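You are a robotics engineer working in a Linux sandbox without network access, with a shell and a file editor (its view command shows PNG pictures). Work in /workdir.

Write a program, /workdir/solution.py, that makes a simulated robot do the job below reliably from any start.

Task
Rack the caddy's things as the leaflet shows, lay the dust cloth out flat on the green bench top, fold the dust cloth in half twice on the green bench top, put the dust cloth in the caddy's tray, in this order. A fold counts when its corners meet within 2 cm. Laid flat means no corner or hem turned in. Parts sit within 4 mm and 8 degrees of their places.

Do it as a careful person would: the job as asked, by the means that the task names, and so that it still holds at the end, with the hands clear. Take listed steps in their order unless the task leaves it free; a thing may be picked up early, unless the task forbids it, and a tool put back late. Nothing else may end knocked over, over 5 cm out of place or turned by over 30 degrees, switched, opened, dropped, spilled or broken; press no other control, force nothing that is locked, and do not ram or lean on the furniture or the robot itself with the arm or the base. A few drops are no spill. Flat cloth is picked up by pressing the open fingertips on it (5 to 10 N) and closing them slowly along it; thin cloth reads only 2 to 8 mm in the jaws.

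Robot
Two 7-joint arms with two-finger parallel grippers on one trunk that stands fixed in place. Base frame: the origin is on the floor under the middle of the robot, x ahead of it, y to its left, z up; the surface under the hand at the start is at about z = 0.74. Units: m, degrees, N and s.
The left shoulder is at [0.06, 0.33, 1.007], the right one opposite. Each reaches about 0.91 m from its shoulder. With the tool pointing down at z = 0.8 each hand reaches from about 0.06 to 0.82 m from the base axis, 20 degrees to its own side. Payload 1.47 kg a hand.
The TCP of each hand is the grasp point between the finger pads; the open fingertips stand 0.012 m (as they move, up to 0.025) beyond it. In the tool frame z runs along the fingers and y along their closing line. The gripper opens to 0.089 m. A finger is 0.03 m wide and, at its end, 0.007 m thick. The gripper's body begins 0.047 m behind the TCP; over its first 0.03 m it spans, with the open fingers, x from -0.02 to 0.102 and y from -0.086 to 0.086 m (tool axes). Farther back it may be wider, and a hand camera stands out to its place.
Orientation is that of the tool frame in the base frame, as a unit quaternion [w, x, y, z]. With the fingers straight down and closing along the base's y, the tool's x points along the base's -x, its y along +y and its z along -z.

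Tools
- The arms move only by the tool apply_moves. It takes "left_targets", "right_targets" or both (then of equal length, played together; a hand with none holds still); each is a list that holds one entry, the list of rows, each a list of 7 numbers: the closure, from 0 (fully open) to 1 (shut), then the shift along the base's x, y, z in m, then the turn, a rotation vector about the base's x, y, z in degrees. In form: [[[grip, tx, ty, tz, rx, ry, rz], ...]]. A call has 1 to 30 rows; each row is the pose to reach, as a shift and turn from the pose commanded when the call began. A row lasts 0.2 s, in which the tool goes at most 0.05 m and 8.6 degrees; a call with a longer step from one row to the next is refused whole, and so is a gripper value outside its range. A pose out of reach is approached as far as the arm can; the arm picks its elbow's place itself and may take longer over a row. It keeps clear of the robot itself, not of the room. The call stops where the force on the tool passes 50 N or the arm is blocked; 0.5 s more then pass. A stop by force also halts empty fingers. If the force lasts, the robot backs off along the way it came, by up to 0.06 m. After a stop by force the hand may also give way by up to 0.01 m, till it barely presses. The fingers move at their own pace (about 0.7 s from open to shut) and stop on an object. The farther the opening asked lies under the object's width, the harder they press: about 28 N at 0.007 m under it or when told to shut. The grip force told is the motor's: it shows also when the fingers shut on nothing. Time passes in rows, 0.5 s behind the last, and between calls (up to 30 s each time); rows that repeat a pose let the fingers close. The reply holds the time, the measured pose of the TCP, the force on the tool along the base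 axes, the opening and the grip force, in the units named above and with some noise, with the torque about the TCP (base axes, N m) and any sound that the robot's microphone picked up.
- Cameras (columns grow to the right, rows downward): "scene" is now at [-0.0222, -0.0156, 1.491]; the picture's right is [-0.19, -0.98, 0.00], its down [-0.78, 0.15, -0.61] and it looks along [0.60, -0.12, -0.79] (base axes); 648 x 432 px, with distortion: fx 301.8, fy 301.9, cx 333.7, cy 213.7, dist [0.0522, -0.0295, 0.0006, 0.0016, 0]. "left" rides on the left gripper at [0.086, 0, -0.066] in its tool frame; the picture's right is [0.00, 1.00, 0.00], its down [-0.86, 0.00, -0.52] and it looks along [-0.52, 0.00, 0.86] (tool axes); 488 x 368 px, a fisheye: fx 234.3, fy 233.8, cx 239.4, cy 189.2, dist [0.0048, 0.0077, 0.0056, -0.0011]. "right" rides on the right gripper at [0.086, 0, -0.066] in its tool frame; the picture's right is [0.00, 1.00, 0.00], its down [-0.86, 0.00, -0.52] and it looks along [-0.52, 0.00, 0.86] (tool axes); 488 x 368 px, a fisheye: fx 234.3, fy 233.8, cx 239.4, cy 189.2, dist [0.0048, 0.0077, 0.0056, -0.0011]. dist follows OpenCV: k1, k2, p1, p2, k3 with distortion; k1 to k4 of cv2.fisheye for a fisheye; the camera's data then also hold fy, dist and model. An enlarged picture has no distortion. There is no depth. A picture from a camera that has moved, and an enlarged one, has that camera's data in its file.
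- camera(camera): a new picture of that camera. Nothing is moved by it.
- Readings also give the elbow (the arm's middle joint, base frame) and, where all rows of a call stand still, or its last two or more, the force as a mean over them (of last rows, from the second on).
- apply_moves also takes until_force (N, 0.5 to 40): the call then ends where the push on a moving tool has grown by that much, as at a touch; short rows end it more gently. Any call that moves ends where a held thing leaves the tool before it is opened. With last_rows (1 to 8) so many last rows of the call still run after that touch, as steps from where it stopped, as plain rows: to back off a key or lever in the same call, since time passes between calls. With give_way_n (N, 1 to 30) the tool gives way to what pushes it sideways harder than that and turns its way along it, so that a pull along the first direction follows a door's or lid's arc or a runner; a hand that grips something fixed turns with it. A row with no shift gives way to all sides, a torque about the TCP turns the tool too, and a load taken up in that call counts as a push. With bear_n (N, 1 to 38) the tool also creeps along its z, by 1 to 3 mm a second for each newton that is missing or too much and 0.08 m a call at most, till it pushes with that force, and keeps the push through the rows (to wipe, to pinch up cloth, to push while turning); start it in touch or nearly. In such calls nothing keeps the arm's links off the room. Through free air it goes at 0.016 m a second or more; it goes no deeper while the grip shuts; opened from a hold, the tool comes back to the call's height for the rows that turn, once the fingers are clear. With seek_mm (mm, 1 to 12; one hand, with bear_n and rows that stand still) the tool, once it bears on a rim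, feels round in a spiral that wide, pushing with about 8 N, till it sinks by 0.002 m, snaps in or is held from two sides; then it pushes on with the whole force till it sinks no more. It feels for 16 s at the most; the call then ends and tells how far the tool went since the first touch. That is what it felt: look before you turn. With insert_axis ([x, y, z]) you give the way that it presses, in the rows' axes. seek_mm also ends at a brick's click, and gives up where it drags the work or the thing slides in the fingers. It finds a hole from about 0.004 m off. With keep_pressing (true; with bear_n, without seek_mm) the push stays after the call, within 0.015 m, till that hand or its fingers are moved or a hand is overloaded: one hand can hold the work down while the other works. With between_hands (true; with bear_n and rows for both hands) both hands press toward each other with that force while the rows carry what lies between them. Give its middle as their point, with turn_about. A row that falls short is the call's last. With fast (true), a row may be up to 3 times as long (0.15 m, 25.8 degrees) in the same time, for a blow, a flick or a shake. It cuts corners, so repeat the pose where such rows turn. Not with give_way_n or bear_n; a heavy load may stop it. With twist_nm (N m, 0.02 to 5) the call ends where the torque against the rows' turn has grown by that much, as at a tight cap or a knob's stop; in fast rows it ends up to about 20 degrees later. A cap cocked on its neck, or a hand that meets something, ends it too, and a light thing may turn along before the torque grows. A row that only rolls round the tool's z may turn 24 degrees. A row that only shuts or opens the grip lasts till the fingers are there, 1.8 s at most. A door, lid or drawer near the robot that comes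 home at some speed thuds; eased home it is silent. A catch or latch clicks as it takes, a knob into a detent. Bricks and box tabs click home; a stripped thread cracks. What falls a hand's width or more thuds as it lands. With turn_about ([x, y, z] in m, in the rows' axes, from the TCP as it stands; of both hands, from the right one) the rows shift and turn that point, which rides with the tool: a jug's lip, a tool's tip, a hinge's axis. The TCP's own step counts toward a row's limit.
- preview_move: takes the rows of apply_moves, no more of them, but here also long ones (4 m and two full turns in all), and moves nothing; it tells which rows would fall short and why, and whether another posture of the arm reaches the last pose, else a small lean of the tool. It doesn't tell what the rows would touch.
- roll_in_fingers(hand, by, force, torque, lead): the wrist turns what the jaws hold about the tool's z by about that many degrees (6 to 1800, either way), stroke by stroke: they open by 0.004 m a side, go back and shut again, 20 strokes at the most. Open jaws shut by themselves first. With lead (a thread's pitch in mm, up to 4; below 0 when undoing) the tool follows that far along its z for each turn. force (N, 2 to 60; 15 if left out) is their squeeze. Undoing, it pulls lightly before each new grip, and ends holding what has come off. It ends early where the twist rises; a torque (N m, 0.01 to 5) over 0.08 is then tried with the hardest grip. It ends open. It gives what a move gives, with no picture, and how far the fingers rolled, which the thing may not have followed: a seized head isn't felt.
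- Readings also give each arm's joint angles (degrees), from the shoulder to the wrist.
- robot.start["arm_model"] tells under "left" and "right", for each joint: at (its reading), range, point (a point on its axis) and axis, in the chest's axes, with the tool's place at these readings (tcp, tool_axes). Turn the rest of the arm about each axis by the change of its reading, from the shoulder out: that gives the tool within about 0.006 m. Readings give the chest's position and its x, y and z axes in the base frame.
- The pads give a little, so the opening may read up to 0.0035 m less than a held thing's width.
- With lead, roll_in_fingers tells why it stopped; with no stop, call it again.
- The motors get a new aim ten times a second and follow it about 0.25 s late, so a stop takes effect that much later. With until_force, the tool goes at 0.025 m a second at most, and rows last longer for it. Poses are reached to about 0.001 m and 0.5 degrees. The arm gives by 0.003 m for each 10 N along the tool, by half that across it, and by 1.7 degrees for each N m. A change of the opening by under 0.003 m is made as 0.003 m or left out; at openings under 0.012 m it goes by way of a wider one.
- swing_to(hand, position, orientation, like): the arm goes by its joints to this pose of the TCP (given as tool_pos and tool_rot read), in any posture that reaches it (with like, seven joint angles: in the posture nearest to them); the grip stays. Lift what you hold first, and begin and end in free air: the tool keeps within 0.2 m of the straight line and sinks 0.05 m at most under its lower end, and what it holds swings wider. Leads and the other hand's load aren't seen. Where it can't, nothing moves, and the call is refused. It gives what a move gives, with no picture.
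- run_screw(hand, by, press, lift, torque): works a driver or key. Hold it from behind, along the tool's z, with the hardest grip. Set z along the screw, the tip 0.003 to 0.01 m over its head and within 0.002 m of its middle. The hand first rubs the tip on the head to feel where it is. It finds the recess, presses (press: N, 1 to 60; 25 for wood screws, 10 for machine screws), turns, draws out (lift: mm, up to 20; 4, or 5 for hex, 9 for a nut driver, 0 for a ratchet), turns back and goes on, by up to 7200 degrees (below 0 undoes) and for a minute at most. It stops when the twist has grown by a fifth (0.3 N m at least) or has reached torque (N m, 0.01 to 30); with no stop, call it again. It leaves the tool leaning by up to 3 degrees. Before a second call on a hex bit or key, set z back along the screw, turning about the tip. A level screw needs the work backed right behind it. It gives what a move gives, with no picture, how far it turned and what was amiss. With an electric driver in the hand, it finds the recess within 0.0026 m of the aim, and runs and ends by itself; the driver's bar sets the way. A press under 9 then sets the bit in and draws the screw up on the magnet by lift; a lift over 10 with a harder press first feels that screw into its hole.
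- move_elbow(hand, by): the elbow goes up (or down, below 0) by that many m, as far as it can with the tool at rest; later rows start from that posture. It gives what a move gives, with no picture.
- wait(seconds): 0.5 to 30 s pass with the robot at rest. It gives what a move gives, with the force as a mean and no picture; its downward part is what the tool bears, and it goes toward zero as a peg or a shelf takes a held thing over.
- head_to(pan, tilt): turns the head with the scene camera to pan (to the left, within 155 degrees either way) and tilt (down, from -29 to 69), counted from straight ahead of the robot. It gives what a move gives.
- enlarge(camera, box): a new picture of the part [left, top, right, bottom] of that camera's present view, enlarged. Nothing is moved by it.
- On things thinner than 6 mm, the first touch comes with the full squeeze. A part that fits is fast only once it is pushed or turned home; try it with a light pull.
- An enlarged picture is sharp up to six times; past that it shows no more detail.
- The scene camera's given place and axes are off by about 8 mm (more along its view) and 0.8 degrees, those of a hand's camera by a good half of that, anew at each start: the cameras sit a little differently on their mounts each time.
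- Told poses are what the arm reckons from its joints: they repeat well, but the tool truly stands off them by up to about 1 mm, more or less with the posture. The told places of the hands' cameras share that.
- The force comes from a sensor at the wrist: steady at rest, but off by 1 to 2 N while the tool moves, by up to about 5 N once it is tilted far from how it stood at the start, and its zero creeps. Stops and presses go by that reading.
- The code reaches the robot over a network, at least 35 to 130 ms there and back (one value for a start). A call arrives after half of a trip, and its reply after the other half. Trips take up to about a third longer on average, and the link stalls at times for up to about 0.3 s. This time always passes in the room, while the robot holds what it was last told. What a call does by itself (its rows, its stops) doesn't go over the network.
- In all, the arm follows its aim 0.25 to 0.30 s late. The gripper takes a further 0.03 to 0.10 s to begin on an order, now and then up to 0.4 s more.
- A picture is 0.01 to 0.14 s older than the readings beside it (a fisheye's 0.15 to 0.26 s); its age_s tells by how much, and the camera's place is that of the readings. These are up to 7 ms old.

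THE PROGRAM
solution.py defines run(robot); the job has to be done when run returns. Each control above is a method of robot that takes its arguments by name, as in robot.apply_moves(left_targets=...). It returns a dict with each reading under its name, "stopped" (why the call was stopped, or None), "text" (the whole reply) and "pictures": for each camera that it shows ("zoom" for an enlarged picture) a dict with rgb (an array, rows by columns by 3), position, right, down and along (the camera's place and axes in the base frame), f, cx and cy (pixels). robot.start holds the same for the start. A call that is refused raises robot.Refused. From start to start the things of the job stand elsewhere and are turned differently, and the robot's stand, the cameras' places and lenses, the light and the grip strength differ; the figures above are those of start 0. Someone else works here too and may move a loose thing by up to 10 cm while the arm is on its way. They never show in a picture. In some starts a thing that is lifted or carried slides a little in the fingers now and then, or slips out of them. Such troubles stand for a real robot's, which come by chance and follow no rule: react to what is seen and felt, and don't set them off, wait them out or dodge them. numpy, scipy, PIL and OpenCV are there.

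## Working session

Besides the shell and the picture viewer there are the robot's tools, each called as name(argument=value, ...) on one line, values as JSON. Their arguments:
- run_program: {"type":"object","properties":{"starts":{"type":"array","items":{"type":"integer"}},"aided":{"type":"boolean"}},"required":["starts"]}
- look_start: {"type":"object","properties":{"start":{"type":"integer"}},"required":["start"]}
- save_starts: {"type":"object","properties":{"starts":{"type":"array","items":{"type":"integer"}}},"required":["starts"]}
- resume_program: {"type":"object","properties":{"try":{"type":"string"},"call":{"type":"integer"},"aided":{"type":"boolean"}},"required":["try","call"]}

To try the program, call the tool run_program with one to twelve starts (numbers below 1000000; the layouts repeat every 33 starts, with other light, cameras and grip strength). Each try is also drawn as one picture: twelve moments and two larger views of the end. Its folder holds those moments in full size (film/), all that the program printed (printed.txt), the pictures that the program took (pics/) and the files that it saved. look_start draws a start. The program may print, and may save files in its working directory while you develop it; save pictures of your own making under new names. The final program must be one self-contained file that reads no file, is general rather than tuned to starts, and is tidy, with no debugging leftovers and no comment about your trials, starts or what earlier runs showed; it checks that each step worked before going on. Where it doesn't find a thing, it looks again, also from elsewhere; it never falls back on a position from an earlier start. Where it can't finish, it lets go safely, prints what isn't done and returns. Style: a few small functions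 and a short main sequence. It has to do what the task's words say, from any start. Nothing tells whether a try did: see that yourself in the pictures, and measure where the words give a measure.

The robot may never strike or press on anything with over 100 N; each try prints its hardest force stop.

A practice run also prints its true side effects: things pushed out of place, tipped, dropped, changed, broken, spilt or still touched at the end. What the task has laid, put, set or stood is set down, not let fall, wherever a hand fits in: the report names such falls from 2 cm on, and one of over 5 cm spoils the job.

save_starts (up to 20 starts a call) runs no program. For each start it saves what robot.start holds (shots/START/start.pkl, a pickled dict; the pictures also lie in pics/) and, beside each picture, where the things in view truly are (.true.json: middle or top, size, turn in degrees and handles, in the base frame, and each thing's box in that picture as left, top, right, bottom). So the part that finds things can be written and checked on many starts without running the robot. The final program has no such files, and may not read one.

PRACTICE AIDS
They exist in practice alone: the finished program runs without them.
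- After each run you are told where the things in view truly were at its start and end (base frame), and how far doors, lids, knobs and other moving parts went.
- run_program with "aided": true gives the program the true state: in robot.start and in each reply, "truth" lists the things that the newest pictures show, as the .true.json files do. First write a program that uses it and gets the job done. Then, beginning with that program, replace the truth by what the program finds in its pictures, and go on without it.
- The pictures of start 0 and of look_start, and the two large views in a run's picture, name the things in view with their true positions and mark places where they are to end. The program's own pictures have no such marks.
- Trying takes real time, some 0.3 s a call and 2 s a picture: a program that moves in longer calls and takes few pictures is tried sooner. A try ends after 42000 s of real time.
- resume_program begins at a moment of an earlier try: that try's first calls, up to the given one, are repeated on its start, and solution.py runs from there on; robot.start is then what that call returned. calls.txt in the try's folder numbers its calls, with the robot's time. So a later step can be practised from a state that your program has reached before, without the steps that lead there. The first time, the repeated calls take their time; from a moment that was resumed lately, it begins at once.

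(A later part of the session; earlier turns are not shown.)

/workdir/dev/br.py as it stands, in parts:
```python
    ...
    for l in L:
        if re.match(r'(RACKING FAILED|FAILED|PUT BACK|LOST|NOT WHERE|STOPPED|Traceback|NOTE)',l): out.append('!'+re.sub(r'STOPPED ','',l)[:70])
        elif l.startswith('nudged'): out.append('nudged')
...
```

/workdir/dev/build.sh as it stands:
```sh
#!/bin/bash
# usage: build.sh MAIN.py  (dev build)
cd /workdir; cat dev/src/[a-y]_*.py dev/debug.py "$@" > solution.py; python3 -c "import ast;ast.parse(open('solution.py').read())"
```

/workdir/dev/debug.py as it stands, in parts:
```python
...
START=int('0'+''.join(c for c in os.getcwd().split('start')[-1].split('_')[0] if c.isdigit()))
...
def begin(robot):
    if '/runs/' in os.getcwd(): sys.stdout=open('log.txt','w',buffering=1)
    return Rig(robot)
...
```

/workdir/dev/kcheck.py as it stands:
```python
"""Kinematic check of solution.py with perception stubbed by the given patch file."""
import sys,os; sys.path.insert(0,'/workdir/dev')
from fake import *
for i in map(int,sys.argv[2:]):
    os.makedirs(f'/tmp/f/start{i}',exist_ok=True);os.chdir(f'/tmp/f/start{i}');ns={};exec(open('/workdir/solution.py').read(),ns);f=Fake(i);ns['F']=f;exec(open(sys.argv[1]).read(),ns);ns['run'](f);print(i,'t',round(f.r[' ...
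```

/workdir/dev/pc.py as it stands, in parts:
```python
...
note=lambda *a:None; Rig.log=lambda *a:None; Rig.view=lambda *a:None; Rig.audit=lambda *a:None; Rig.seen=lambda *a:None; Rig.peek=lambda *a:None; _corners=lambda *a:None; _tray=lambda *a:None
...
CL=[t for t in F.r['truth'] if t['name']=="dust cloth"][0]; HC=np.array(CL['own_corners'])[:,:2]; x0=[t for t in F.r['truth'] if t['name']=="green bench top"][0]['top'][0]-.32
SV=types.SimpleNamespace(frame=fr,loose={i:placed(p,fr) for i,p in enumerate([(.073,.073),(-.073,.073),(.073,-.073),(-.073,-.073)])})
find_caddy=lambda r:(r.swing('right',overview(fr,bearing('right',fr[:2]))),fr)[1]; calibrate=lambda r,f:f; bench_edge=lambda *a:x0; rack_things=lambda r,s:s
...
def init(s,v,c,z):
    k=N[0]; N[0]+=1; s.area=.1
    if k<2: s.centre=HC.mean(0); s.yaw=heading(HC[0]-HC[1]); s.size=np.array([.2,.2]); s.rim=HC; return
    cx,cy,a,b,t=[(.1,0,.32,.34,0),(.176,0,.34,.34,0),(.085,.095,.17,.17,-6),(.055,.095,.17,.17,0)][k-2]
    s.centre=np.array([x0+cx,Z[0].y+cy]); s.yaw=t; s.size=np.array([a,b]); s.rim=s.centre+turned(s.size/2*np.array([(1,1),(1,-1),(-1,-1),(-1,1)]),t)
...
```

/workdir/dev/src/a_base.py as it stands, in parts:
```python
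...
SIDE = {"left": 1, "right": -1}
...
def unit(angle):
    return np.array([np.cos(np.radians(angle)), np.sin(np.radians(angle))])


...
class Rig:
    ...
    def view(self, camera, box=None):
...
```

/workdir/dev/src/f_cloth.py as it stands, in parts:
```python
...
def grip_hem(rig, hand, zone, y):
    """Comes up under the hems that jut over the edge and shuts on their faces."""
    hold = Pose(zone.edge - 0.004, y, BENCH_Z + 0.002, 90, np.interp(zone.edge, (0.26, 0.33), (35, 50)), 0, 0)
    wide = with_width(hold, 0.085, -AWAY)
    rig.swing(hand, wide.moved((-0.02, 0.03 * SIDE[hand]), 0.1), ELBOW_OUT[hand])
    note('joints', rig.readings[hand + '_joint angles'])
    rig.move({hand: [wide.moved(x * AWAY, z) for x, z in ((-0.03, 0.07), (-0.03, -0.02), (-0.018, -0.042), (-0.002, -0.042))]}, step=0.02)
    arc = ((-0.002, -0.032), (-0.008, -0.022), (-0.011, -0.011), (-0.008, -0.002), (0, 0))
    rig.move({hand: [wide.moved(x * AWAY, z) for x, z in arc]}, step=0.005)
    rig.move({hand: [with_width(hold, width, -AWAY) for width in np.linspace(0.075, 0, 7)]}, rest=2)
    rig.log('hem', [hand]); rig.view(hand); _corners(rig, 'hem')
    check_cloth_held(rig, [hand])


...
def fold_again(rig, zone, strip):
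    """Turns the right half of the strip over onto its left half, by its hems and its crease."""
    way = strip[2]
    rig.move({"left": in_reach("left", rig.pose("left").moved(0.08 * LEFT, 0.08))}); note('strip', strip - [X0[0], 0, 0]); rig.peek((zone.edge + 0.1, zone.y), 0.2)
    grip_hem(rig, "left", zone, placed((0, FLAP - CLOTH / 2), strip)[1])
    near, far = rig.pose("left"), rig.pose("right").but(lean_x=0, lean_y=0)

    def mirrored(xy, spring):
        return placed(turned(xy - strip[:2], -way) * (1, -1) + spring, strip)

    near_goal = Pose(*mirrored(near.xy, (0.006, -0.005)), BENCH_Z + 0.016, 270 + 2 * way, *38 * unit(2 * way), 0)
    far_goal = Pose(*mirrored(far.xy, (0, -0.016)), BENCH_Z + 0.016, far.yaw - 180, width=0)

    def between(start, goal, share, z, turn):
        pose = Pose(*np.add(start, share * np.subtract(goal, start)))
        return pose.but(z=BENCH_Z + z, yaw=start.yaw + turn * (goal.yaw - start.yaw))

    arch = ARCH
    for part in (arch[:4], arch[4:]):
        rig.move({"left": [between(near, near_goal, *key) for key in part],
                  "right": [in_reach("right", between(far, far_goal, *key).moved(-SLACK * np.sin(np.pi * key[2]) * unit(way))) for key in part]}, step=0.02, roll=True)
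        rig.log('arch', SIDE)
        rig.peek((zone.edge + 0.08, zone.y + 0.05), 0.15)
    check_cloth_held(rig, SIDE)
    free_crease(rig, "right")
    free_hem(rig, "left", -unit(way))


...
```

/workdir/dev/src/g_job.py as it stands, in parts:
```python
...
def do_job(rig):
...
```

```bash
cd /workdir; tail -8 runs/021_start14/log.txt | cut -c1-330; sed -n 1,12p runs/022_start14/calls.txt | cut -c1-260
```

```text
SHORT left pinch [  0.426   0.084   0.771 -91.297   0.484  -0.168   0.   ] 0.005 0 [15.0, 12.3, 18.5, 135.4, -7.2, 32.8, -52.2]
pinched t=370.4 l:[0.4244, 0.0856, 0.7665] [-91.0, 0.0, -0.0] F[-0.3, -0.2, -0.4] T[0.01, -0.02, 0.0] w0.0024 g28.3 r:[0.4179, -0.2046, 0.7687] [89.0, -0.0, 0.0] F[0.6, -0.4, 1.0] T[0.06, 0.11, -0.02] w0.0028 g4.9 
strip [-0.0079 -0.04   -7.    ]
  peek true [[17, 130, 1], [9, 121, 3], [-30, -213, -4], [-30, -205, -7]] top 0.768 open 0.51 spread 346
joints [29.7, 24.4, 56.0, 117.4, -64.9, 64.5, -148.3]
STOPPED stopped in row 10 (left hand): the arm was blocked (arm near the robot's body); the commanded pose is now the measured o
FAILED stopped in row 10 (left hand): the arm was blocked (arm near the robot's body); the commanded pose is now the measured one
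fail t=389.5 l:[0.2628, -0.1872, 0.7325] [90.0, 35.0, 0.0] F[0.4, 0.7, -2.3] T[-0.08, -0.18, -0.05] w0.0852 g0.1 r:[0.3726, -0.2028, 0.7523] [83.0, 0.0, -0.0] F[0.4, -0.2, 1.1] T[0.04, 0.1, -0.02] w0.0028 g4.9 
1 3.7 s swing_to
2 7.3 s swing_to
3 11.1 s swing_to
4 11.9 s apply_moves
5 13.7 s apply_moves
6 14.5 s apply_moves
7 15.6 s swing_to
8 16.6 s apply_moves
9 18.4 s apply_moves
10 19.3 s swing_to
11 20.3 s apply_moves
12 22.1 s apply_moves
```

View /workdir/runs/022_start14/film.png

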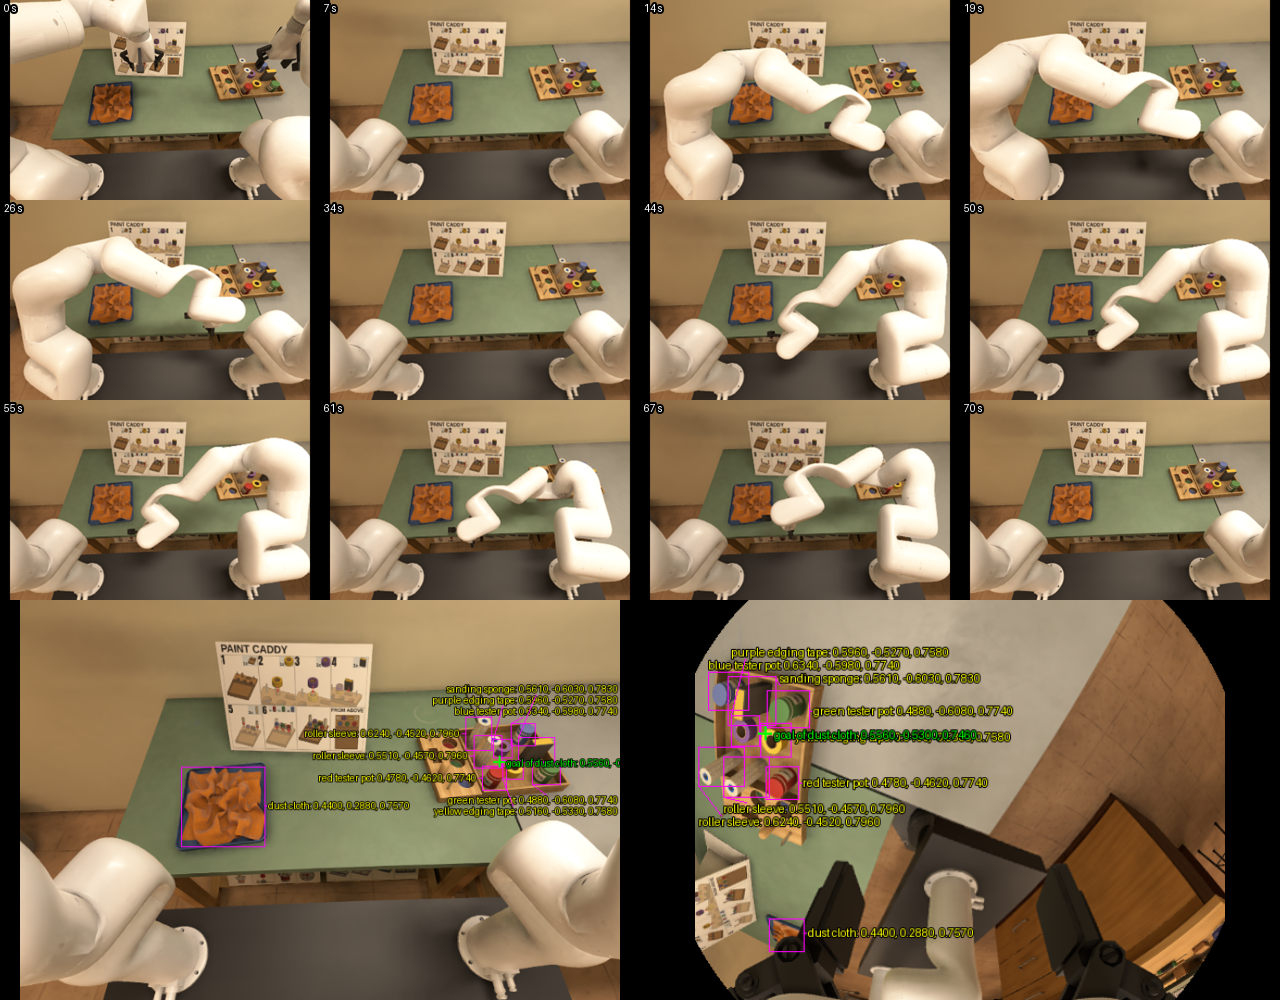

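```bash
cd /workdir; python3 - <<'E'
def sub(f,a,b,n=1):
    s=open(f).read(); assert s.count(a)>=1,(f,a); open(f,'w').write(s.replace(a,b,n))
f='dev/src/f_cloth.py'
sub(f,"(0.26, 0.33), (35, 50))","(0.26, 0.33), (27, 50))")
sub(f,"*38 * unit(2 * way), 0)","*min(near.lean_x, 38) * unit(2 * way), 0)")
E
cat > dev/m_all.py <<'E'
VARIANT=START//33%2; INSET=0.068; SLACK=0.012
ARCH=(((.02,.025,.08),(.08,.06,.3),(.2,.085,.5),(.35,.085,.75),(.5,.075,.92),(.7,.055,1),(.9,.032,1),(1,.016,1)),
      ((.02,.025,.08),(.1,.06,.3),(.25,.09,.45),(.5,.095,.55),(.72,.075,.7),(.88,.048,.88),(.97,.026,1),(1,.016,1)))[VARIANT]
def run(robot):
    rig=begin(robot); note('VARIANT',VARIANT)
    try: do_job(rig)
    except Failed as e: print('FAILED',e); rig.log('fail',SIDE); rig.view('scene'); rig.view('right')
E
sed -i 's/(.055,.095,.17,.17,0)\]/(.052,.095,.17,.17,0)]/; s/SV=types.SimpleNamespace(frame=fr,/SV=types.SimpleNamespace(frame=fr,racked=[],/' dev/pc.py
dev/build.sh dev/m_all.py; seq 0 32 | xargs -P8 -n1 dev/py kcheck.py /workdir/dev/pc.py 2>&1 | grep -v "bad 0" | cut -c1-170 | head -40
```

```text
PRESS 9 right -8 44
ARMS CLOSE call 55 0.121 ['do_job', 'fold_again', 'grip_hem']
UNREACHABLE call 7 right [0.818 0.1   0.752] 0.01 [ 48. 108. -94.  27.  -4.  20.  20.]
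   in push_back_leaflet clear_zone 2
PRESS 17 right 0 46
17 t 209 calls 87 bad 2
PRESS 26 right -4 32
UNREACHABLE call 7 right [0.818 0.1   0.752] 0.01 [ 48. 109. -95.  27.  -2.  20.  19.]
   in push_back_leaflet clear_zone 2
PRESS 25 right -20 46
25 t 208 calls 87 bad 2
UNREACHABLE call 7 right [0.818 0.1   0.752] 0.01 [ 48. 109. -95.  27.  -2.  20.  19.]
   in push_back_leaflet clear_zone 2
29 t 209 calls 87 bad 2
```

run_program(starts=[7,14,28,11,13,23,38,52,59,44,47,50], aided=true)

```text
start 7: the program ran to its end; ended at 483 s after 254 calls; force stops 0; side effects: none; picture: runs/023_start7/film.png
truly, at the start (base frame, m): blue tester pot middle [0.424, -0.289, 0.774], turned -80.0 degrees; green tester pot middle [0.568, -0.265, 0.774], turned -80.0 degrees; red tester pot middle [0.592, -0.409, 0.774], turned -80.0 degrees; roller sleeve middle [0.52, -0.421, 0.796], turned -170.0 degrees; roller sleeve middle [0.448, -0.433, 0.796], turned -170.0 degrees; yellow edging tape middle [0.547, -0.342, 0.758], turned -170.0 degrees; purple edging tape middle [0.468, -0.355, 0.758], turned -170.0 degrees; sanding sponge middle [0.496, -0.277, 0.783], turned 100.0 degrees; dust cloth middle [0.6, 0.289, 0.757], its own corners [[0.718, 0.391, 0.745], [0.507, 0.397, 0.745], [0.469, 0.197, 0.755], [0.697, 0.183, 0.745]], 42% lying open; green bench top top [0.671, -0.02, 0.74], turned -90.0 degrees; caddy's tray top [0.508, -0.349, 0.746], turned -170.0 degrees; paint caddy middle [0.517, -0.405, 0.775], turned -170.0 degrees; cloth tray middle [0.6, 0.287, 0.748], turned -93.0 degrees
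truly, at the end (base frame, m): blue tester pot middle [0.603, -0.498, 0.774], turned -81.0 degrees; green tester pot middle [0.532, -0.511, 0.774], turned -81.0 degrees; red tester pot middle [0.461, -0.523, 0.774], turned -35.0 degrees; roller sleeve middle [0.453, -0.581, 0.816], turned -170.0 degrees; roller sleeve middle [0.631, -0.551, 0.816], turned -171.0 degrees; yellow edging tape middle [0.577, -0.561, 0.778], turned 164.0 degrees; purple edging tape middle [0.577, -0.56, 0.802], turned -176.0 degrees; sanding sponge middle [0.512, -0.571, 0.783], turned 10.0 degrees; dust cloth middle [0.4, 0.057, 0.746], its own corners [[0.327, 0.147, 0.734], [0.326, 0.14, 0.739], [0.338, 0.153, 0.743], [0.354, 0.153, 0.745]], 25% lying open; green bench top top [0.671, -0.02, 0.74], turned -90.0 degrees; caddy's tray top [0.508, -0.367, 0.746], turned -170.0 degrees; cloth tray middle [0.6, 0.287, 0.748], turned -93.0 degrees; leaflet middle [0.808, -0.07, 0.873], turned -95.0 degrees

start 14: the program ran to its end; ended at 464 s after 260 calls; force stops 0; side effects: none; picture: runs/023_start14/film.png
truly, at the start (base frame, m): blue tester pot middle [0.634, -0.598, 0.774], turned 94.0 degrees; green tester pot middle [0.488, -0.608, 0.774], turned 94.0 degrees; red tester pot middle [0.478, -0.462, 0.774], turned 94.0 degrees; roller sleeve middle [0.551, -0.457, 0.796], turned 4.0 degrees; roller sleeve middle [0.624, -0.452, 0.796], turned 4.0 degrees; yellow edging tape middle [0.516, -0.533, 0.758], turned 4.0 degrees; purple edging tape middle [0.596, -0.527, 0.758], turned 4.0 degrees; sanding sponge middle [0.561, -0.603, 0.783], turned -86.0 degrees; dust cloth middle [0.44, 0.288, 0.757], its own corners [[0.544, 0.405, 0.745],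 [0.335, 0.383, 0.745], [0.323, 0.18, 0.755], [0.551, 0.196, 0.745]], 43% lying open; green bench top top [0.571, 0.03, 0.74], turned -90.0 degrees; caddy's tray top [0.556, -0.53, 0.746], turned 4.0 degrees; leaflet middle [0.72, 0.08, 0.873], turned -94.0 degrees; cloth tray middle [0.441, 0.286, 0.748], turned -85.0 degrees; paint caddy middle [0.552, -0.473, 0.775], turned 4.0 degrees
truly, at the end (base frame, m): blue tester pot middle [0.473, -0.387, 0.774], turned -3.0 degrees; green tester pot middle [0.545, -0.383, 0.774], turned 9.0 degrees; red tester pot middle [0.616, -0.382, 0.774], turned 71.0 degrees; roller sleeve middle [0.452, -0.332, 0.816], turned 5.0 degrees; roller sleeve middle [0.631, -0.324, 0.816], turned 1.0 degrees; yellow edging tape middle [0.506, -0.328, 0.778], turned 50.0 degrees; purple edging tape middle [0.504, -0.328, 0.802], turned 18.0 degrees; sanding sponge middle [0.572, -0.325, 0.783], turned -179.0 degrees; dust cloth middle [0.54, -0.534, 0.752], its own corners [[0.444, -0.464, 0.754], [0.449, -0.471, 0.759], [0.464, -0.45, 0.749], [0.476, -0.451, 0.75]], 27% lying open; green bench top top [0.571, 0.03, 0.74], turned -90.0 degrees; caddy's tray top [0.55, -0.531, 0.746], turned 2.0 degrees; cloth tray middle [0.441, 0.286, 0.748], turned -85.0 degrees

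start 28: the program ran to its end; ended at 476 s after 251 calls; force stops 0; side effects: none; picture: runs/023_start28/film.png
truly, at the start (base frame, m): blue tester pot middle [0.708, -0.55, 0.774], turned 101.0 degrees; green tester pot middle [0.565, -0.579, 0.774], turned 101.0 degrees; red tester pot middle [0.536, -0.435, 0.774], turned 101.0 degrees; roller sleeve middle [0.608, -0.421, 0.796], turned 11.0 degrees; roller sleeve middle [0.68, -0.407, 0.796], turned 11.0 degrees; yellow edging tape middle [0.583, -0.501, 0.758], turned 11.0 degrees; purple edging tape middle [0.662, -0.485, 0.758], turned 11.0 degrees; sanding sponge middle [0.637, -0.564, 0.783], turned -79.0 degrees; dust cloth middle [0.626, 0.422, 0.757], its own corners [[0.735, 0.534, 0.745], [0.525, 0.522, 0.745], [0.504, 0.319, 0.755], [0.732, 0.325, 0.745]], 43% lying open; green bench top top [0.721, 0.08, 0.74], turned -90.0 degrees; caddy's tray top [0.622, -0.493, 0.746], turned 11.0 degrees
truly, at the end (base frame, m): blue tester pot middle [0.519, -0.363, 0.774], turned 11.0 degrees; green tester pot middle [0.59, -0.351, 0.774], turned 21.0 degrees; red tester pot middle [0.661, -0.338, 0.774], turned 105.0 degrees; roller sleeve middle [0.491, -0.31, 0.816], turned 12.0 degrees; roller sleeve middle [0.669, -0.279, 0.816], turned 11.0 degrees; yellow edging tape middle [0.546, -0.3, 0.778], turned 56.0 degrees; purple edging tape middle [0.544, -0.301, 0.802], turned 30.0 degrees; sanding sponge middle [0.608, -0.289, 0.783], turned -170.0 degrees; dust cloth middle [0.619, -0.486, 0.752], its own corners [[0.52, -0.43, 0.747], [0.522, -0.432, 0.749], [0.526, -0.435, 0.75], [0.533, -0.43, 0.752]], 26% lying open; green bench top top [0.721, 0.08, 0.74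], turned -90.0 degrees; caddy's tray top [0.615, -0.495, 0.746], turned 10.0 degrees; cloth tray middle [0.626, 0.42, 0.748], turned -88.0 degrees

start 11: the program ran to its end; ended at 547 s after 281 calls; force stops 0; side effects: none; picture: runs/023_start11/film.png
truly, at the start (base frame, m): blue tester pot middle [0.413, -0.173, 0.774], turned -38.0 degrees; green tester pot middle [0.502, -0.058, 0.774], turned -38.0 degrees; red tester pot middle [0.617, -0.147, 0.774], turned -38.0 degrees; roller sleeve middle [0.573, -0.205, 0.796], turned -128.0 degrees; roller sleeve middle [0.528, -0.262, 0.796], turned -128.0 degrees; yellow edging tape middle [0.539, -0.128, 0.758], turned -128.0 degrees; purple edging tape middle [0.49, -0.192, 0.758], turned -128.0 degrees; sanding sponge middle [0.457, -0.116, 0.783], turned 142.0 degrees; dust cloth middle [0.618, 0.216, 0.757], its own corners [[0.719, 0.336, 0.745], [0.51, 0.308, 0.745], [0.504, 0.105, 0.755], [0.731, 0.127, 0.745]], 42% lying open; green bench top top [0.671, -0.02, 0.74], turned -90.0 degrees; caddy's tray top [0.515, -0.16, 0.746], turned -128.0 degrees; cloth tray middle [0.619, 0.214, 0.748], turned -84.0 degrees; paint caddy middle [0.56, -0.195, 0.775], turned -128.0 degrees
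truly, at the end (base frame, m): blue tester pot middle [0.683, -0.199, 0.774], turned 54.0 degrees; green tester pot middle [0.64, -0.256, 0.774], turned 45.0 degrees; red tester pot middle [0.598, -0.315, 0.774], turned 0.0 degrees; roller sleeve middle [0.632, -0.362, 0.816], turned -128.0 degrees; roller sleeve middle [0.738, -0.217, 0.816], turned -127.0 degrees; yellow edging tape middle [0.707, -0.262, 0.778], turned -151.0 degrees; purple edging tape middle [0.707, -0.261, 0.802], turned -132.0 degrees; sanding sponge middle [0.667, -0.314, 0.783], turned 54.0 degrees; dust cloth middle [0.498, -0.153, 0.753], its own corners [[0.465, -0.059, 0.766], [0.476, -0.045, 0.751], [0.47, -0.055, 0.756], [0.479, -0.054, 0.757]], 25% lying open; green bench top top [0.671, -0.02, 0.74], turned -90.0 degrees; caddy's tray top [0.522, -0.169, 0.746], turned -126.0 degrees; cloth tray middle [0.619, 0.214, 0.748], turned -84.0 degrees

start 13: the program ran to its end; ended at 588 s after 325 calls; force stops 0; side effects: none; picture: runs/023_start13/film.png
truly, at the start (base frame, m): blue tester pot middle [0.576, -0.315, 0.774], turned -71.0 degrees; green tester pot middle [0.714, -0.267, 0.774], turned -71.0 degrees; red tester pot middle [0.762, -0.405, 0.774], turned -71.0 degrees; roller sleeve middle [0.693, -0.429, 0.796], turned -161.0 degrees; roller sleeve middle [0.624, -0.453, 0.796], turned -161.0 degrees; yellow edging tape middle [0.707, -0.347, 0.758], turned -161.0 degrees; purple edging tape middle [0.631, -0.373, 0.758], turned -161.0 degrees; sanding sponge middle [0.645, -0.291, 0.783], turned 109.0 degrees; dust cloth middle [0.717, 0.252, 0.757], its own corners [[0.839, 0.35, 0.745], [0.629, 0.364, 0.745], [0.583, 0.165, 0.755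], [0.81, 0.142, 0.745]], 43% lying open; green bench top top [0.821, -0.02, 0.74], turned -90.0 degrees; caddy's tray top [0.669, -0.36, 0.746], turned -161.0 degrees; cloth tray middle [0.717, 0.25, 0.748], turned -95.0 degrees
truly, at the end (base frame, m): blue tester pot middle [0.783, -0.482, 0.774], turned 12.0 degrees; green tester pot middle [0.714, -0.504, 0.774], turned 175.0 degrees; red tester pot middle [0.645, -0.526, 0.774], turned -27.0 degrees; roller sleeve middle [0.817, -0.529, 0.816], turned -170.0 degrees; roller sleeve middle [0.646, -0.584, 0.816], turned -163.0 degrees; yellow edging tape middle [0.766, -0.547, 0.778], turned 166.0 degrees; purple edging tape middle [0.766, -0.547, 0.802], turned -173.0 degrees; sanding sponge middle [0.703, -0.567, 0.783], turned 18.0 degrees; dust cloth middle [0.678, -0.349, 0.752], its own corners [[0.704, -0.235, 0.763], [0.718, -0.243, 0.755], [0.73, -0.263, 0.754], [0.724, -0.263, 0.759]], 26% lying open; green bench top top [0.821, -0.02, 0.74], turned -90.0 degrees; caddy's tray top [0.669, -0.363, 0.746], turned -162.0 degrees

start 23: the program ran to its end; ended at 507 s after 271 calls; force stops 0; side effects: none; picture: runs/023_start23/film.png
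truly, at the start (base frame, m): blue tester pot middle [0.722, -0.531, 0.774], turned 70.0 degrees; green tester pot middle [0.584, -0.481, 0.774], turned 70.0 degrees; red tester pot middle [0.634, -0.344, 0.774], turned 70.0 degrees; roller sleeve middle [0.703, -0.369, 0.796], turned -20.0 degrees; roller sleeve middle [0.771, -0.394, 0.796], turned -20.0 degrees; yellow edging tape middle [0.64, -0.424, 0.758], turned -20.0 degrees; purple edging tape middle [0.716, -0.451, 0.758], turned -20.0 degrees; sanding sponge middle [0.653, -0.506, 0.783], turned -110.0 degrees; dust cloth middle [0.64, 0.154, 0.757], its own corners [[0.772, 0.238, 0.745], [0.564, 0.274, 0.745], [0.498, 0.081, 0.755], [0.721, 0.035, 0.745]], 43% lying open; green bench top top [0.771, -0.12, 0.74], turned -90.0 degrees; caddy's tray top [0.678, -0.437, 0.746], turned -20.0 degrees; cloth tray middle [0.64, 0.152, 0.748], turned -101.0 degrees
truly, at the end (base frame, m): blue tester pot middle [0.656, -0.275, 0.774], turned -17.0 degrees; green tester pot middle [0.724, -0.299, 0.774], turned -8.0 degrees; red tester pot middle [0.794, -0.325, 0.774], turned 39.0 degrees; roller sleeve middle [0.659, -0.216, 0.816], turned -18.0 degrees; roller sleeve middle [0.829, -0.278, 0.816], turned -15.0 degrees; yellow edging tape middle [0.71, -0.234, 0.778], turned 28.0 degrees; purple edging tape middle [0.711, -0.234, 0.802], turned -3.0 degrees; sanding sponge middle [0.771, -0.257, 0.783], turned -20.0 degrees; dust cloth middle [0.666, -0.418, 0.752], its own corners [[0.59, -0.345, 0.747], [0.609, -0.326, 0.756], [0.615, -0.328, 0.757], [0.617, -0.33, 0.759]], 25% lying open; green bench top top [0.771, -0.12, 0.74], turned -90.0 degrees; caddy's tray top [0.675, -0.437, 0.746], turned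 -20.0 degrees

start 38: the program ran to its end; ended at 507 s after 269 calls; force stops 0; side effects: none; picture: runs/023_start38/film.png
truly, at the start (base frame, m): blue tester pot middle [0.785, -0.399, 0.774], turned 158.0 degrees; green tester pot middle [0.731, -0.535, 0.774], turned 158.0 degrees; red tester pot middle [0.595, -0.481, 0.774], turned 158.0 degrees; roller sleeve middle [0.622, -0.413, 0.796], turned 68.0 degrees; roller sleeve middle [0.649, -0.345, 0.796], turned 68.0 degrees; yellow edging tape middle [0.675, -0.477, 0.758], turned 68.0 degrees; purple edging tape middle [0.705, -0.403, 0.758], turned 68.0 degrees; sanding sponge middle [0.758, -0.467, 0.783], turned -22.0 degrees; dust cloth middle [0.604, 0.391, 0.757], its own corners [[0.715, 0.502, 0.745], [0.504, 0.492, 0.745], [0.481, 0.29, 0.755], [0.708, 0.293, 0.745]], 42% lying open; green bench top top [0.671, 0.03, 0.74], turned -90.0 degrees; leaflet middle [0.799, 0.004, 0.873], turned -86.0 degrees; cloth tray middle [0.604, 0.389, 0.748], turned -88.0 degrees
truly, at the end (base frame, m): blue tester pot middle [0.521, -0.458, 0.774], turned 70.0 degrees; green tester pot middle [0.545, -0.39, 0.774], turned 82.0 degrees; red tester pot middle [0.572, -0.323, 0.774], turned 95.0 degrees; roller sleeve middle [0.525, -0.286, 0.816], turned 71.0 degrees; roller sleeve middle [0.463, -0.455, 0.816], turned 69.0 degrees; yellow edging tape middle [0.481, -0.405, 0.778], turned 116.0 degrees; purple edging tape middle [0.481, -0.405, 0.802], turned 92.0 degrees; sanding sponge middle [0.504, -0.342, 0.783], turned 70.0 degrees; dust cloth middle [0.718, -0.436, 0.753], its own corners [[0.795, -0.363, 0.756], [0.79, -0.383, 0.749], [0.817, -0.401, 0.747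], [0.81, -0.394, 0.75]], 25% lying open; green bench top top [0.671, 0.03, 0.74], turned -90.0 degrees; caddy's tray top [0.685, -0.439, 0.746], turned 70.0 degrees; cloth tray middle [0.604, 0.389, 0.748], turned -88.0 degrees

start 52: the program ran to its end; ended at 534 s after 291 calls; force stops 0; side effects: none; picture: runs/023_start52/film.png
truly, at the start (base frame, m): blue tester pot middle [0.523, -0.328, 0.774], turned -118.0 degrees; green tester pot middle [0.652, -0.396, 0.774], turned -118.0 degrees; red tester pot middle [0.584, -0.525, 0.774], turned -118.0 degrees; roller sleeve middle [0.52, -0.491, 0.796], turned 152.0 degrees; roller sleeve middle [0.455, -0.457, 0.796], turned 152.0 degrees; yellow edging tape middle [0.589, -0.445, 0.758], turned 152.0 degrees; purple edging tape middle [0.518, -0.408, 0.758], turned 152.0 degrees; sanding sponge middle [0.588, -0.362, 0.783], turned 62.0 degrees; dust cloth middle [0.611, 0.32, 0.757], its own corners [[0.735, 0.415, 0.745], [0.525, 0.434, 0.745], [0.475, 0.236, 0.755], [0.701, 0.208, 0.745]], 43% lying open; green bench top top [0.771, -0.02, 0.74], turned -90.0 degrees; caddy's tray top [0.554, -0.427, 0.746], turned 152.0 degrees; paint caddy middle [0.527, -0.477, 0.775], turned 152.0 degrees
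truly, at the end (base frame, m): blue tester pot middle [0.548, -0.588, 0.774], turned -111.0 degrees; green tester pot middle [0.484, -0.555, 0.774], turned -114.0 degrees; red tester pot middle [0.42, -0.522, 0.774], turned -114.0 degrees; roller sleeve middle [0.539, -0.645, 0.816], turned 156.0 degrees; roller sleeve middle [0.378, -0.564, 0.816], turned 157.0 degrees; yellow edging tape middle [0.491, -0.622, 0.778], turned 125.0 degrees; purple edging tape middle [0.491, -0.623, 0.802], turned 145.0 degrees; sanding sponge middle [0.432, -0.592, 0.783], turned -26.0 degrees; dust cloth middle [0.543, -0.414, 0.751], its own corners [[0.493, -0.31, 0.747], [0.499, -0.313, 0.749], [0.496, -0.319, 0.751], [0.503, -0.317, 0.754]], 26% lying open; green bench top top [0.771, -0.02, 0.74], turned -90.0 degrees; caddy's tray top [0.549, -0.423, 0.746], turned 153.0 degrees; cloth tray middle [0.619, 0.324, 0.748], turned -93.0 degrees

start 59: the program ran to its end; ended at 524 s after 271 calls; force stops 0; side effects: none; picture: runs/023_start59/film.png
truly, at the start (base frame, m): blue tester pot middle [0.507, -0.251, 0.774], turned 4.0 degrees; green tester pot middle [0.496, -0.105, 0.774], turned 4.0 degrees; red tester pot middle [0.642, -0.095, 0.774], turned 4.0 degrees; roller sleeve middle [0.647, -0.168, 0.796], turned -86.0 degrees; roller sleeve middle [0.652, -0.24, 0.796], turned -86.0 degrees; yellow edging tape middle [0.571, -0.133, 0.758], turned -86.0 degrees; purple edging tape middle [0.577, -0.213, 0.758], turned -86.0 degrees; sanding sponge middle [0.501, -0.178, 0.783], turned -176.0 degrees; dust cloth middle [0.643, 0.312, 0.757], its own corners [[0.699, 0.457, 0.745], [0.51, 0.363, 0.745], [0.571, 0.168, 0.755],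 [0.778, 0.263, 0.745]], 43% lying open; green bench top top [0.721, 0.03, 0.74], turned -90.0 degrees; caddy's tray top [0.574, -0.173, 0.746], turned -86.0 degrees; paint caddy middle [0.631, -0.169, 0.775], turned -86.0 degrees; cloth tray middle [0.644, 0.31, 0.748], turned -65.0 degrees
truly, at the end (base frame, m): blue tester pot middle [0.71, -0.093, 0.774], turned 109.0 degrees; green tester pot middle [0.718, -0.164, 0.774], turned 87.0 degrees; red tester pot middle [0.722, -0.235, 0.774], turned 86.0 degrees; roller sleeve middle [0.766, -0.07, 0.816], turned -81.0 degrees; roller sleeve middle [0.78, -0.249, 0.816], turned -82.0 degrees; yellow edging tape middle [0.771, -0.124, 0.778], turned -109.0 degrees; purple edging tape middle [0.771, -0.124, 0.802], turned -95.0 degrees; sanding sponge middle [0.777, -0.19, 0.783], turned -85.0 degrees; dust cloth middle [0.564, -0.188, 0.752], its own corners [[0.471, -0.135, 0.766], [0.478, -0.115, 0.757], [0.481, -0.13, 0.764], [0.485, -0.126, 0.764]], 25% lying open; green bench top top [0.721, 0.03, 0.74], turned -90.0 degrees; caddy's tray top [0.57, -0.175, 0.746], turned -85.0 degrees; cloth tray middle [0.644, 0.31, 0.748], turned -65.0 degrees

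start 44: the program ran to its end; ended at 491 s after 255 calls; force stops 0; side effects: none; picture: runs/023_start44/film.png
truly, at the start (base frame, m): blue tester pot middle [0.413, -0.173, 0.774], turned -38.0 degrees; green tester pot middle [0.502, -0.058, 0.774], turned -38.0 degrees; red tester pot middle [0.617, -0.147, 0.774], turned -38.0 degrees; roller sleeve middle [0.573, -0.205, 0.796], turned -128.0 degrees; roller sleeve middle [0.528, -0.262, 0.796], turned -128.0 degrees; yellow edging tape middle [0.539, -0.128, 0.758], turned -128.0 degrees; purple edging tape middle [0.49, -0.192, 0.758], turned -128.0 degrees; sanding sponge middle [0.457, -0.116, 0.783], turned 142.0 degrees; dust cloth middle [0.618, 0.216, 0.757], its own corners [[0.719, 0.336, 0.745], [0.51, 0.308, 0.745], [0.504, 0.105, 0.755], [0.731, 0.127, 0.745]], 42% lying open; green bench top top [0.671, -0.02, 0.74], turned -90.0 degrees; caddy's tray top [0.515, -0.16, 0.746], turned -128.0 degrees; cloth tray middle [0.619, 0.214, 0.748], turned -84.0 degrees; paint caddy middle [0.56, -0.195, 0.775], turned -128.0 degrees
truly, at the end (base frame, m): blue tester pot middle [0.679, -0.201, 0.774], turned 54.0 degrees; green tester pot middle [0.635, -0.259, 0.774], turned 44.0 degrees; red tester pot middle [0.591, -0.316, 0.774], turned 9.0 degrees; roller sleeve middle [0.624, -0.363, 0.816], turned -126.0 degrees; roller sleeve middle [0.733, -0.22, 0.816], turned -124.0 degrees; yellow edging tape middle [0.701, -0.264, 0.778], turned -154.0 degrees; purple edging tape middle [0.701, -0.264, 0.802], turned -136.0 degrees; sanding sponge middle [0.659, -0.316, 0.783], turned 53.0 degrees; dust cloth middle [0.511, -0.153, 0.752], its own corners [[0.46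, -0.065, 0.747], [0.485, -0.048, 0.762], [0.494, -0.052, 0.763], [0.5, -0.05, 0.765]], 26% lying open; green bench top top [0.671, -0.02, 0.74], turned -90.0 degrees; caddy's tray top [0.518, -0.168, 0.746], turned -127.0 degrees; cloth tray middle [0.619, 0.214, 0.748], turned -84.0 degrees

start 47: the program ran to its end; ended at 482 s after 251 calls; force stops 0; side effects: none; picture: runs/023_start47/film.png
truly, at the start (base frame, m): blue tester pot middle [0.634, -0.597, 0.774], turned 94.0 degrees; green tester pot middle [0.488, -0.607, 0.774], turned 94.0 degrees; red tester pot middle [0.478, -0.462, 0.774], turned 94.0 degrees; roller sleeve middle [0.551, -0.457, 0.796], turned 4.0 degrees; roller sleeve middle [0.624, -0.452, 0.796], turned 4.0 degrees; yellow edging tape middle [0.516, -0.532, 0.758], turned 4.0 degrees; purple edging tape middle [0.596, -0.527, 0.758], turned 4.0 degrees; sanding sponge middle [0.561, -0.602, 0.783], turned -86.0 degrees; dust cloth middle [0.44, 0.289, 0.757], its own corners [[0.544, 0.405, 0.745], [0.335, 0.383, 0.745], [0.323, 0.18, 0.755], [0.55, 0.196, 0.745]], 43% lying open; green bench top top [0.571, 0.03, 0.74], turned -90.0 degrees; caddy's tray top [0.556, -0.53, 0.746], turned 4.0 degrees; paint caddy middle [0.552, -0.473, 0.775], turned 4.0 degrees; leaflet middle [0.72, 0.08, 0.873], turned -94.0 degrees; cloth tray middle [0.441, 0.286, 0.748], turned -85.0 degrees
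truly, at the end (base frame, m): blue tester pot middle [0.472, -0.387, 0.774], turned -8.0 degrees; green tester pot middle [0.543, -0.384, 0.774], turned 9.0 degrees; red tester pot middle [0.615, -0.381, 0.774], turned 67.0 degrees; roller sleeve middle [0.45, -0.332, 0.816], turned 2.0 degrees; roller sleeve middle [0.63, -0.323, 0.816], turned 2.0 degrees; yellow edging tape middle [0.504, -0.33, 0.778], turned 52.0 degrees; purple edging tape middle [0.504, -0.328, 0.802], turned 22.0 degrees; sanding sponge middle [0.571, -0.327, 0.783], turned -177.0 degrees; dust cloth middle [0.584, -0.532, 0.763], its own corners [[0.55, -0.504, 0.747], [0.658, -0.509, 0.751], [0.476, -0.509, 0.747], [0.474, -0.454, 0.747]], 25% lying open; green bench top top [0.571, 0.03, 0.74], turned -90.0 degrees; caddy's tray top [0.55, -0.53, 0.746], turned 3.0 degrees; cloth tray middle [0.441, 0.286, 0.748], turned -85.0 degrees

start 50: the program ran to its end; ended at 492 s after 276 calls; force stops 0; side effects: none; picture: runs/023_start50/film.png
truly, at the start (base frame, m): blue tester pot middle [0.702, -0.507, 0.774], turned 85.0 degrees; green tester pot middle [0.557, -0.494, 0.774], turned 85.0 degrees; red tester pot middle [0.57, -0.348, 0.774], turned 85.0 degrees; roller sleeve middle [0.643, -0.355, 0.796], turned -5.0 degrees; roller sleeve middle [0.715, -0.361, 0.796], turned -5.0 degrees; yellow edging tape middle [0.596, -0.424, 0.758], turned -5.0 degrees; purple edging tape middle [0.676, -0.431, 0.758], turned -5.0 degrees; sanding sponge middle [0.63, -0.5, 0.783], turned -95.0 degrees; dust cloth middle [0.727, 0.344, 0.757], its own corners [[0.842, 0.449, 0.745], [0.631, 0.448, 0.745], [0.6, 0.247, 0.755], [0.827, 0.24, 0.745]], 43%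 lying open; green bench top top [0.821, -0.02, 0.74], turned -90.0 degrees; caddy's tray top [0.636, -0.428, 0.746], turned -5.0 degrees
truly, at the end (base frame, m): blue tester pot middle [0.578, -0.283, 0.774], turned -6.0 degrees; green tester pot middle [0.649, -0.29, 0.774], turned 3.0 degrees; red tester pot middle [0.72, -0.298, 0.774], turned 59.0 degrees; roller sleeve middle [0.565, -0.226, 0.816], turned -6.0 degrees; roller sleeve middle [0.743, -0.246, 0.816], turned -7.0 degrees; yellow edging tape middle [0.619, -0.231, 0.778], turned 38.0 degrees; purple edging tape middle [0.619, -0.231, 0.802], turned 16.0 degrees; sanding sponge middle [0.684, -0.238, 0.783], turned 174.0 degrees; dust cloth middle [0.627, -0.422, 0.751], its own corners [[0.54, -0.344, 0.747], [0.545, -0.347, 0.749], [0.558, -0.346, 0.751], [0.562, -0.34, 0.752]], 25% lying open; green bench top top [0.821, -0.02, 0.74], turned -90.0 degrees; caddy's tray top [0.633, -0.438, 0.746], turned -6.0 degrees; cloth tray middle [0.727, 0.341, 0.748], turned -91.0 degrees
```

```bash
cd /workdir; dev/py br.py 023; grep -h "^jut" runs/023*/log.txt | tr '\n' ' '
```

```text
== 11(11) 0 take8 ins10 lay d80 d12 
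  strip [ -7 -82] [13,81 3,12 | -28,-250 0,4] 
  F[13,88: 3,11 -4,-12 3,-9]=24 172x161 P[-19,82: 3,11 -4,-12 3,-9]=24 171x161 lay-36/-16/0 I[-72,-103: 15,-8 9,2 5,8]=19 o.25 H=23 o.25
== 13(13) 0 take10 ins16 !stopped in row 1 (right hand): the held thing left the tool; the comma !stopped in row 1 (right hand): the held thing left the tool; the comma !stopped in row 1 (right hand): the held thing left the tool; the comma !stopped in row 1 (right hand): the held thing left the tool; the comma !stopped in row 1 (right hand): the held thing left the tool; the comma !stopped in row 1 (right hand): the held thing left the tool; the comma !stopped in row 1 (right hand): the held thing left the tool; the comma !stopped in row 1 (right hand): the held thing left the tool; the comma !stopped in row 1 (right hand): the held thing left the tool; the comma !stopped in row 1 (right hand): the held thing left the tool; the comma !stopped in row 1 (right hand): the held thing left the tool; the comma !stopped in row 1 (right hand): the held thing left the tool; the comma !stopped in row 1 (right hand): the held thing left the tool; the comma !stopped in row 1 (right hand): the held thing left the tool; the comma !stopped in row 1 (right hand): the held thing left the tool; the comma !stopped in row 1 (right hand): the held thing left the tool; the comma !stopped in row 1 (right hand): the held thing left the tool; the comma !stopped in row 1 (right hand): the held thing left the tool; the comma !stopped in row 1 (right hand): the held thing left the tool; the comma !stopped in row 1 (right hand): the held thing left the tool; the comma !stopped in row 1 (right hand): the held thing left the tool; the comma lay d85 d13 
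  strip [ -7 -47] [14,118 2,9 | -25,-216 2,4] 
  F[13,121: 2,9 8,-6 13,-5]=19 165x160 P[-31,106: 2,9 6,-4,z15 12,-3,z17]=25 159x157 lay-70/-9/0 I[-83,-100: 12,-11 -6,23 0,22]=40 o.25 H=39 o.26
== 14(14) 0 take8 ins15 lay d86 d11 
  strip [ -8 -40] [12,121 2,10 | -26,-212 3,4] 
  F[10,113: 1,10 16,17 27,16]=31 166x163 P[-33,96,z-25: 1,10 2,18,z23 12,18,z30]=37 150x161 !stopped in row 6 (right hand): the held thing left the tool; the comma lay2/-21/90 I[-99,63,z13: -5,8 16,21,z-10 28,20]=36 o.27 H=35 o.27
== 23(23) 0 take8 ins9 lay d87 d13 
  strip [ -10 -143] [8,19 1,10 | -28,-313 2,2] 
  F[6,24: 0,9 1,-10 9,-5]=21 168x152 P[-32,9,z-11: 2,9 -1,-7 5,-2,z18]=25 159x153 lay-18/-28/90 I[-101,84,z11: -11,-26,z-10 7,0 9,-1]=34 o.25 H=33 o.25
== 28(28) 0 take9 ins12 !stopped in row 5 (right hand): the held thing left the tool; the comma !LOST nudged lay d88 d13 
  strip [-13 -24] [9,141 5,8 | -30,-191 5,0] 
  F[8,142: 6,8 -3,-12 11,-6]=23 166x157 P[-20,132: 6,10 -2,-11 12,-4]=24 130x149 lay11/-16/90 I[-81,78: -1,3 4,-3 12,0]=14 o.26 H=14 o.26
== 7(7) 0 take8 ins8 lay d92 d13 
  strip [-16 -16] [2,143 -1,7 | -28,-188 5,-3] 
  F[1,135: 0,7 11,13 27,15]=31 163x163 !FAILED the folded cloth would not slide to the edge
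== 38(5) 1 take8 ins12 lay d81 d12 
  strip [ -8 -32] [13,133 2,11 | -30,-197 0,2] 
  F[9,136: 3,11 -4,-10 2,-9,z10]=24 169x147 P[-33,124: 2,11 -6,-9,z10 -1,-8,z13]=25 161x146 lay-110/-10/-90 I[89,-76: 21,1 -7,-35 -2,-24]=46 o.25 H=45 o.25
== 44(11) 1 take8 ins9 lay d91 d12 
  strip [-14 -97] [5,67 0,9 | -32,-266 1,2] 
  F[0,71: 0,9 1,-6,z10 7,-2]=19 167x155 P[-25,62: 1,8 0,-7,z11 6,-1,z12]=21 167x157 lay-36/-17/0 I[-75,-92,z14: 29,-10,z-13 -2,10 -7,14]=47 o.26 H=46 o.26
== 47(14) 1 take10 ins8 !stopped in row 8 (right hand): the held thing left the tool; the comma !LOST !stopped in row 9 (right hand): the held thing left the tool; the comma !LOST lay d79 d12 
  strip [ -6 -32] [17,132 2,13 | -28,-199 0,6] 
  F[9,123: 1,12 -8,4 -1,3]=12 177x154 P[-14,114: 0,13 -8,5 -1,3]=13 177x155 lay3/-21/90 I[109,15: -108,11 -182,10 -181,65]=192 o.25 H=192 o.25
== 50(17) 1 take9 ins22 lay d87 d15 
  strip [-5 18] [14,182 4,10 | -24,-148 -2,1] 
  F[12,186: 2,10 0,-9 5,-3]=20 166x157 P[-29,171: 3,11 -1,-7 3,-1]=21 162x157 lay-5/-10/90 I[-97,81: -5,3 13,3 16,9]=22 o.25 H=23 o.25
== 52(19) 1 take10 ins17 !stopped in row 5 (right hand): the held thing left the tool; the comma !LOST nudged lay d77 d12 
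  strip [ -6 -32] [17,133 3,9 | -24,-199 1,2] 
  F[14,136: 3,10 -1,-11 6,-6]=23 166x158 P[-24,123: 2,10 -1,-10 5,-5,z10]=23 164x158 lay-27/-11/-90 I[94,-75: 7,0 0,6 -5,1]=14 o.26 H=14 o.26
== 59(26) 1 take8 ins8 lay d78 d12 
  strip [ -5 -51] [16,114 2,9 | -23,-220 1,4] 
  F[21,127: 3,9 -5,-17 2,-14]=28 169x159 P[-19,125: 2,9 -5,-18 2,-14]=28 163x158 lay5/-9/0 I[-69,-89,z11: 18,-11 16,1 11,6]=22 o.25 H=23 o.25
jut 0.0095 jut 0.0305 jut 0.018 jut 0.0284 jut 0.0232 jut 0.0235 jut 0.0242 jut 0.0181 jut 0.031 jut 0.0241 jut 0.0145 jut 0.0298 jut 0.0258 jut 0.0285 jut 0.028 jut 0.0272 jut 0.0165 jut 0.0259 jut 0.0173 jut 0.0163 jut 0.0184 
```

```bash
cd /workdir; sed -i "s/out.append('!'+re.sub(r'STOPPED ','',l)\[:70\])/out.append('!'+re.sub(r'STOPPED ','',l)[:70]) if 'left the tool' not in l else out.append('~') if out[-1]!='~' else 0/" dev/br.py
cat > dev/st.py <<'E'
import sys,glob,re,json,numpy as np
for d in sorted(glob.glob(f'/workdir/runs/{sys.argv[1]}_start*')):
    L=open(d+'/log.txt').read().split('\n'); x0=float([l for l in L if l.startswith('zone')][0].split()[-1]); e=float([l for l in L if l.startswith('zone')][0].split()[1])
    i=[k for k,l in enumerate(L) if l.startswith('strip')][0]; out=[d.split('start')[1].rjust(3),'e%+d'%round((e-x0)*1000)]; H=None; n=0
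    f=lambda v:'%d,%d,%d'%tuple(np.round(v))
    for l in L[i:]:
        m=re.match(r'(hem|arch) t=\S+ l:(\[.*?\]) .*? w(\S+) g(\S+)',l)
        if m: H=(np.array(json.loads(m[2]))-[x0,0,.74])*1000; w=m[3]; tag=m[1]
        m=re.search(r'true (\[\[.*?\]\])',l)
        if m:
            C=np.array(json.loads(m[1]))
            if n==0: C0=C
            elif n in(1,3): out+=[tag,'w%.1f'%(float(w)*1000),f(C[2]-H),f(C[3]-H)]+(['H-c1',f(H-C[1]),'mv',f(C[1]-C0[1])] if n==3 else [])
            elif n==4: out+=['rel',f(C[2]-P[2]),f(C[3]-P[3])]; break
            P=C; n+=1
    print(*out)
E
dev/py st.py 023
```

```text
 11 e+2 hem w2.7 -25,-18,20 -23,-14,17 arch w2.7 -16,19,25 -12,21,23 H-c1 31,-34,13 mv 0,7,0 rel -19,3,-37 -16,4,-33
 13 e+2 hem w3.1 -18,-21,16 -15,-17,12 arch w2.9 -11,21,19 -7,22,16 H-c1 30,-32,12 mv 0,4,0 rel -12,4,-27 -11,4,-24
 14 e+1 hem w2.8 -5,-32,16 -4,-28,10 arch w2.8 0,29,16 4,30,10 H-c1 36,-16,14 mv -3,-8,-1 rel -19,4,-30 -12,2,-21
 23 e-1 hem w2.9 -23,-20,19 -20,-18,15 arch w2.9 -14,20,24 -10,22,20 H-c1 28,-32,13 mv 2,5,0 rel -17,1,-30 -13,4,-28
 28 e-4 hem w3.2 -23,-16,22 -17,-17,15 arch w2.9 -15,16,26 -7,20,19 H-c1 28,-30,13 mv -1,1,0 rel -16,2,-32 -10,4,-26
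 38 e+1 hem w2.7 -25,-17,21 -23,-14,18 arch w2.7 -16,17,25 -13,20,23 H-c1 29,-32,14 mv 0,3,0 rel -21,5,-33 -18,3,-27
 44 e-5 hem w2.9 -25,-18,21 -22,-14,18 arch w2.9 -17,20,25 -12,21,22 H-c1 29,-33,14 mv 0,4,0 rel -16,7,-29 -15,10,-27
 47 e+3 hem w3.2 -8,-26,19 -9,-20,17 arch w2.7 -3,24,18 -2,23,17 H-c1 38,-19,12 mv -8,-9,0 rel -43,-1,-29 -37,-1,-26
 50 e+4 hem w4.4 -16,-18,13 -18,-16,13 arch w2.8 -9,20,17 -8,20,18 H-c1 24,-28,13 mv 0,2,0 rel -17,1,-26 -13,7,-25
 52 e+3 hem w2.8 -22,-15,20 -19,-14,16 arch w2.8 -15,18,24 -10,21,21 H-c1 26,-32,12 mv 0,3,0 rel -15,3,-29 -13,5,-26
 59 e+4 hem w3.3 -16,-22,15 -15,-18,11 arch w2.6 -8,20,17 -5,22,15 H-c1 18,-41,13 mv 5,13,0 rel -15,4,-27 -11,5,-23
  7 e-7 hem w2.8 -16,-23,14 -6,-24,3 arch w2.5 -8,23,17 2,25,6 H-c1 32,-14,13 mv -1,-8,0 rel -13,4,-30 -7,4,-18
```

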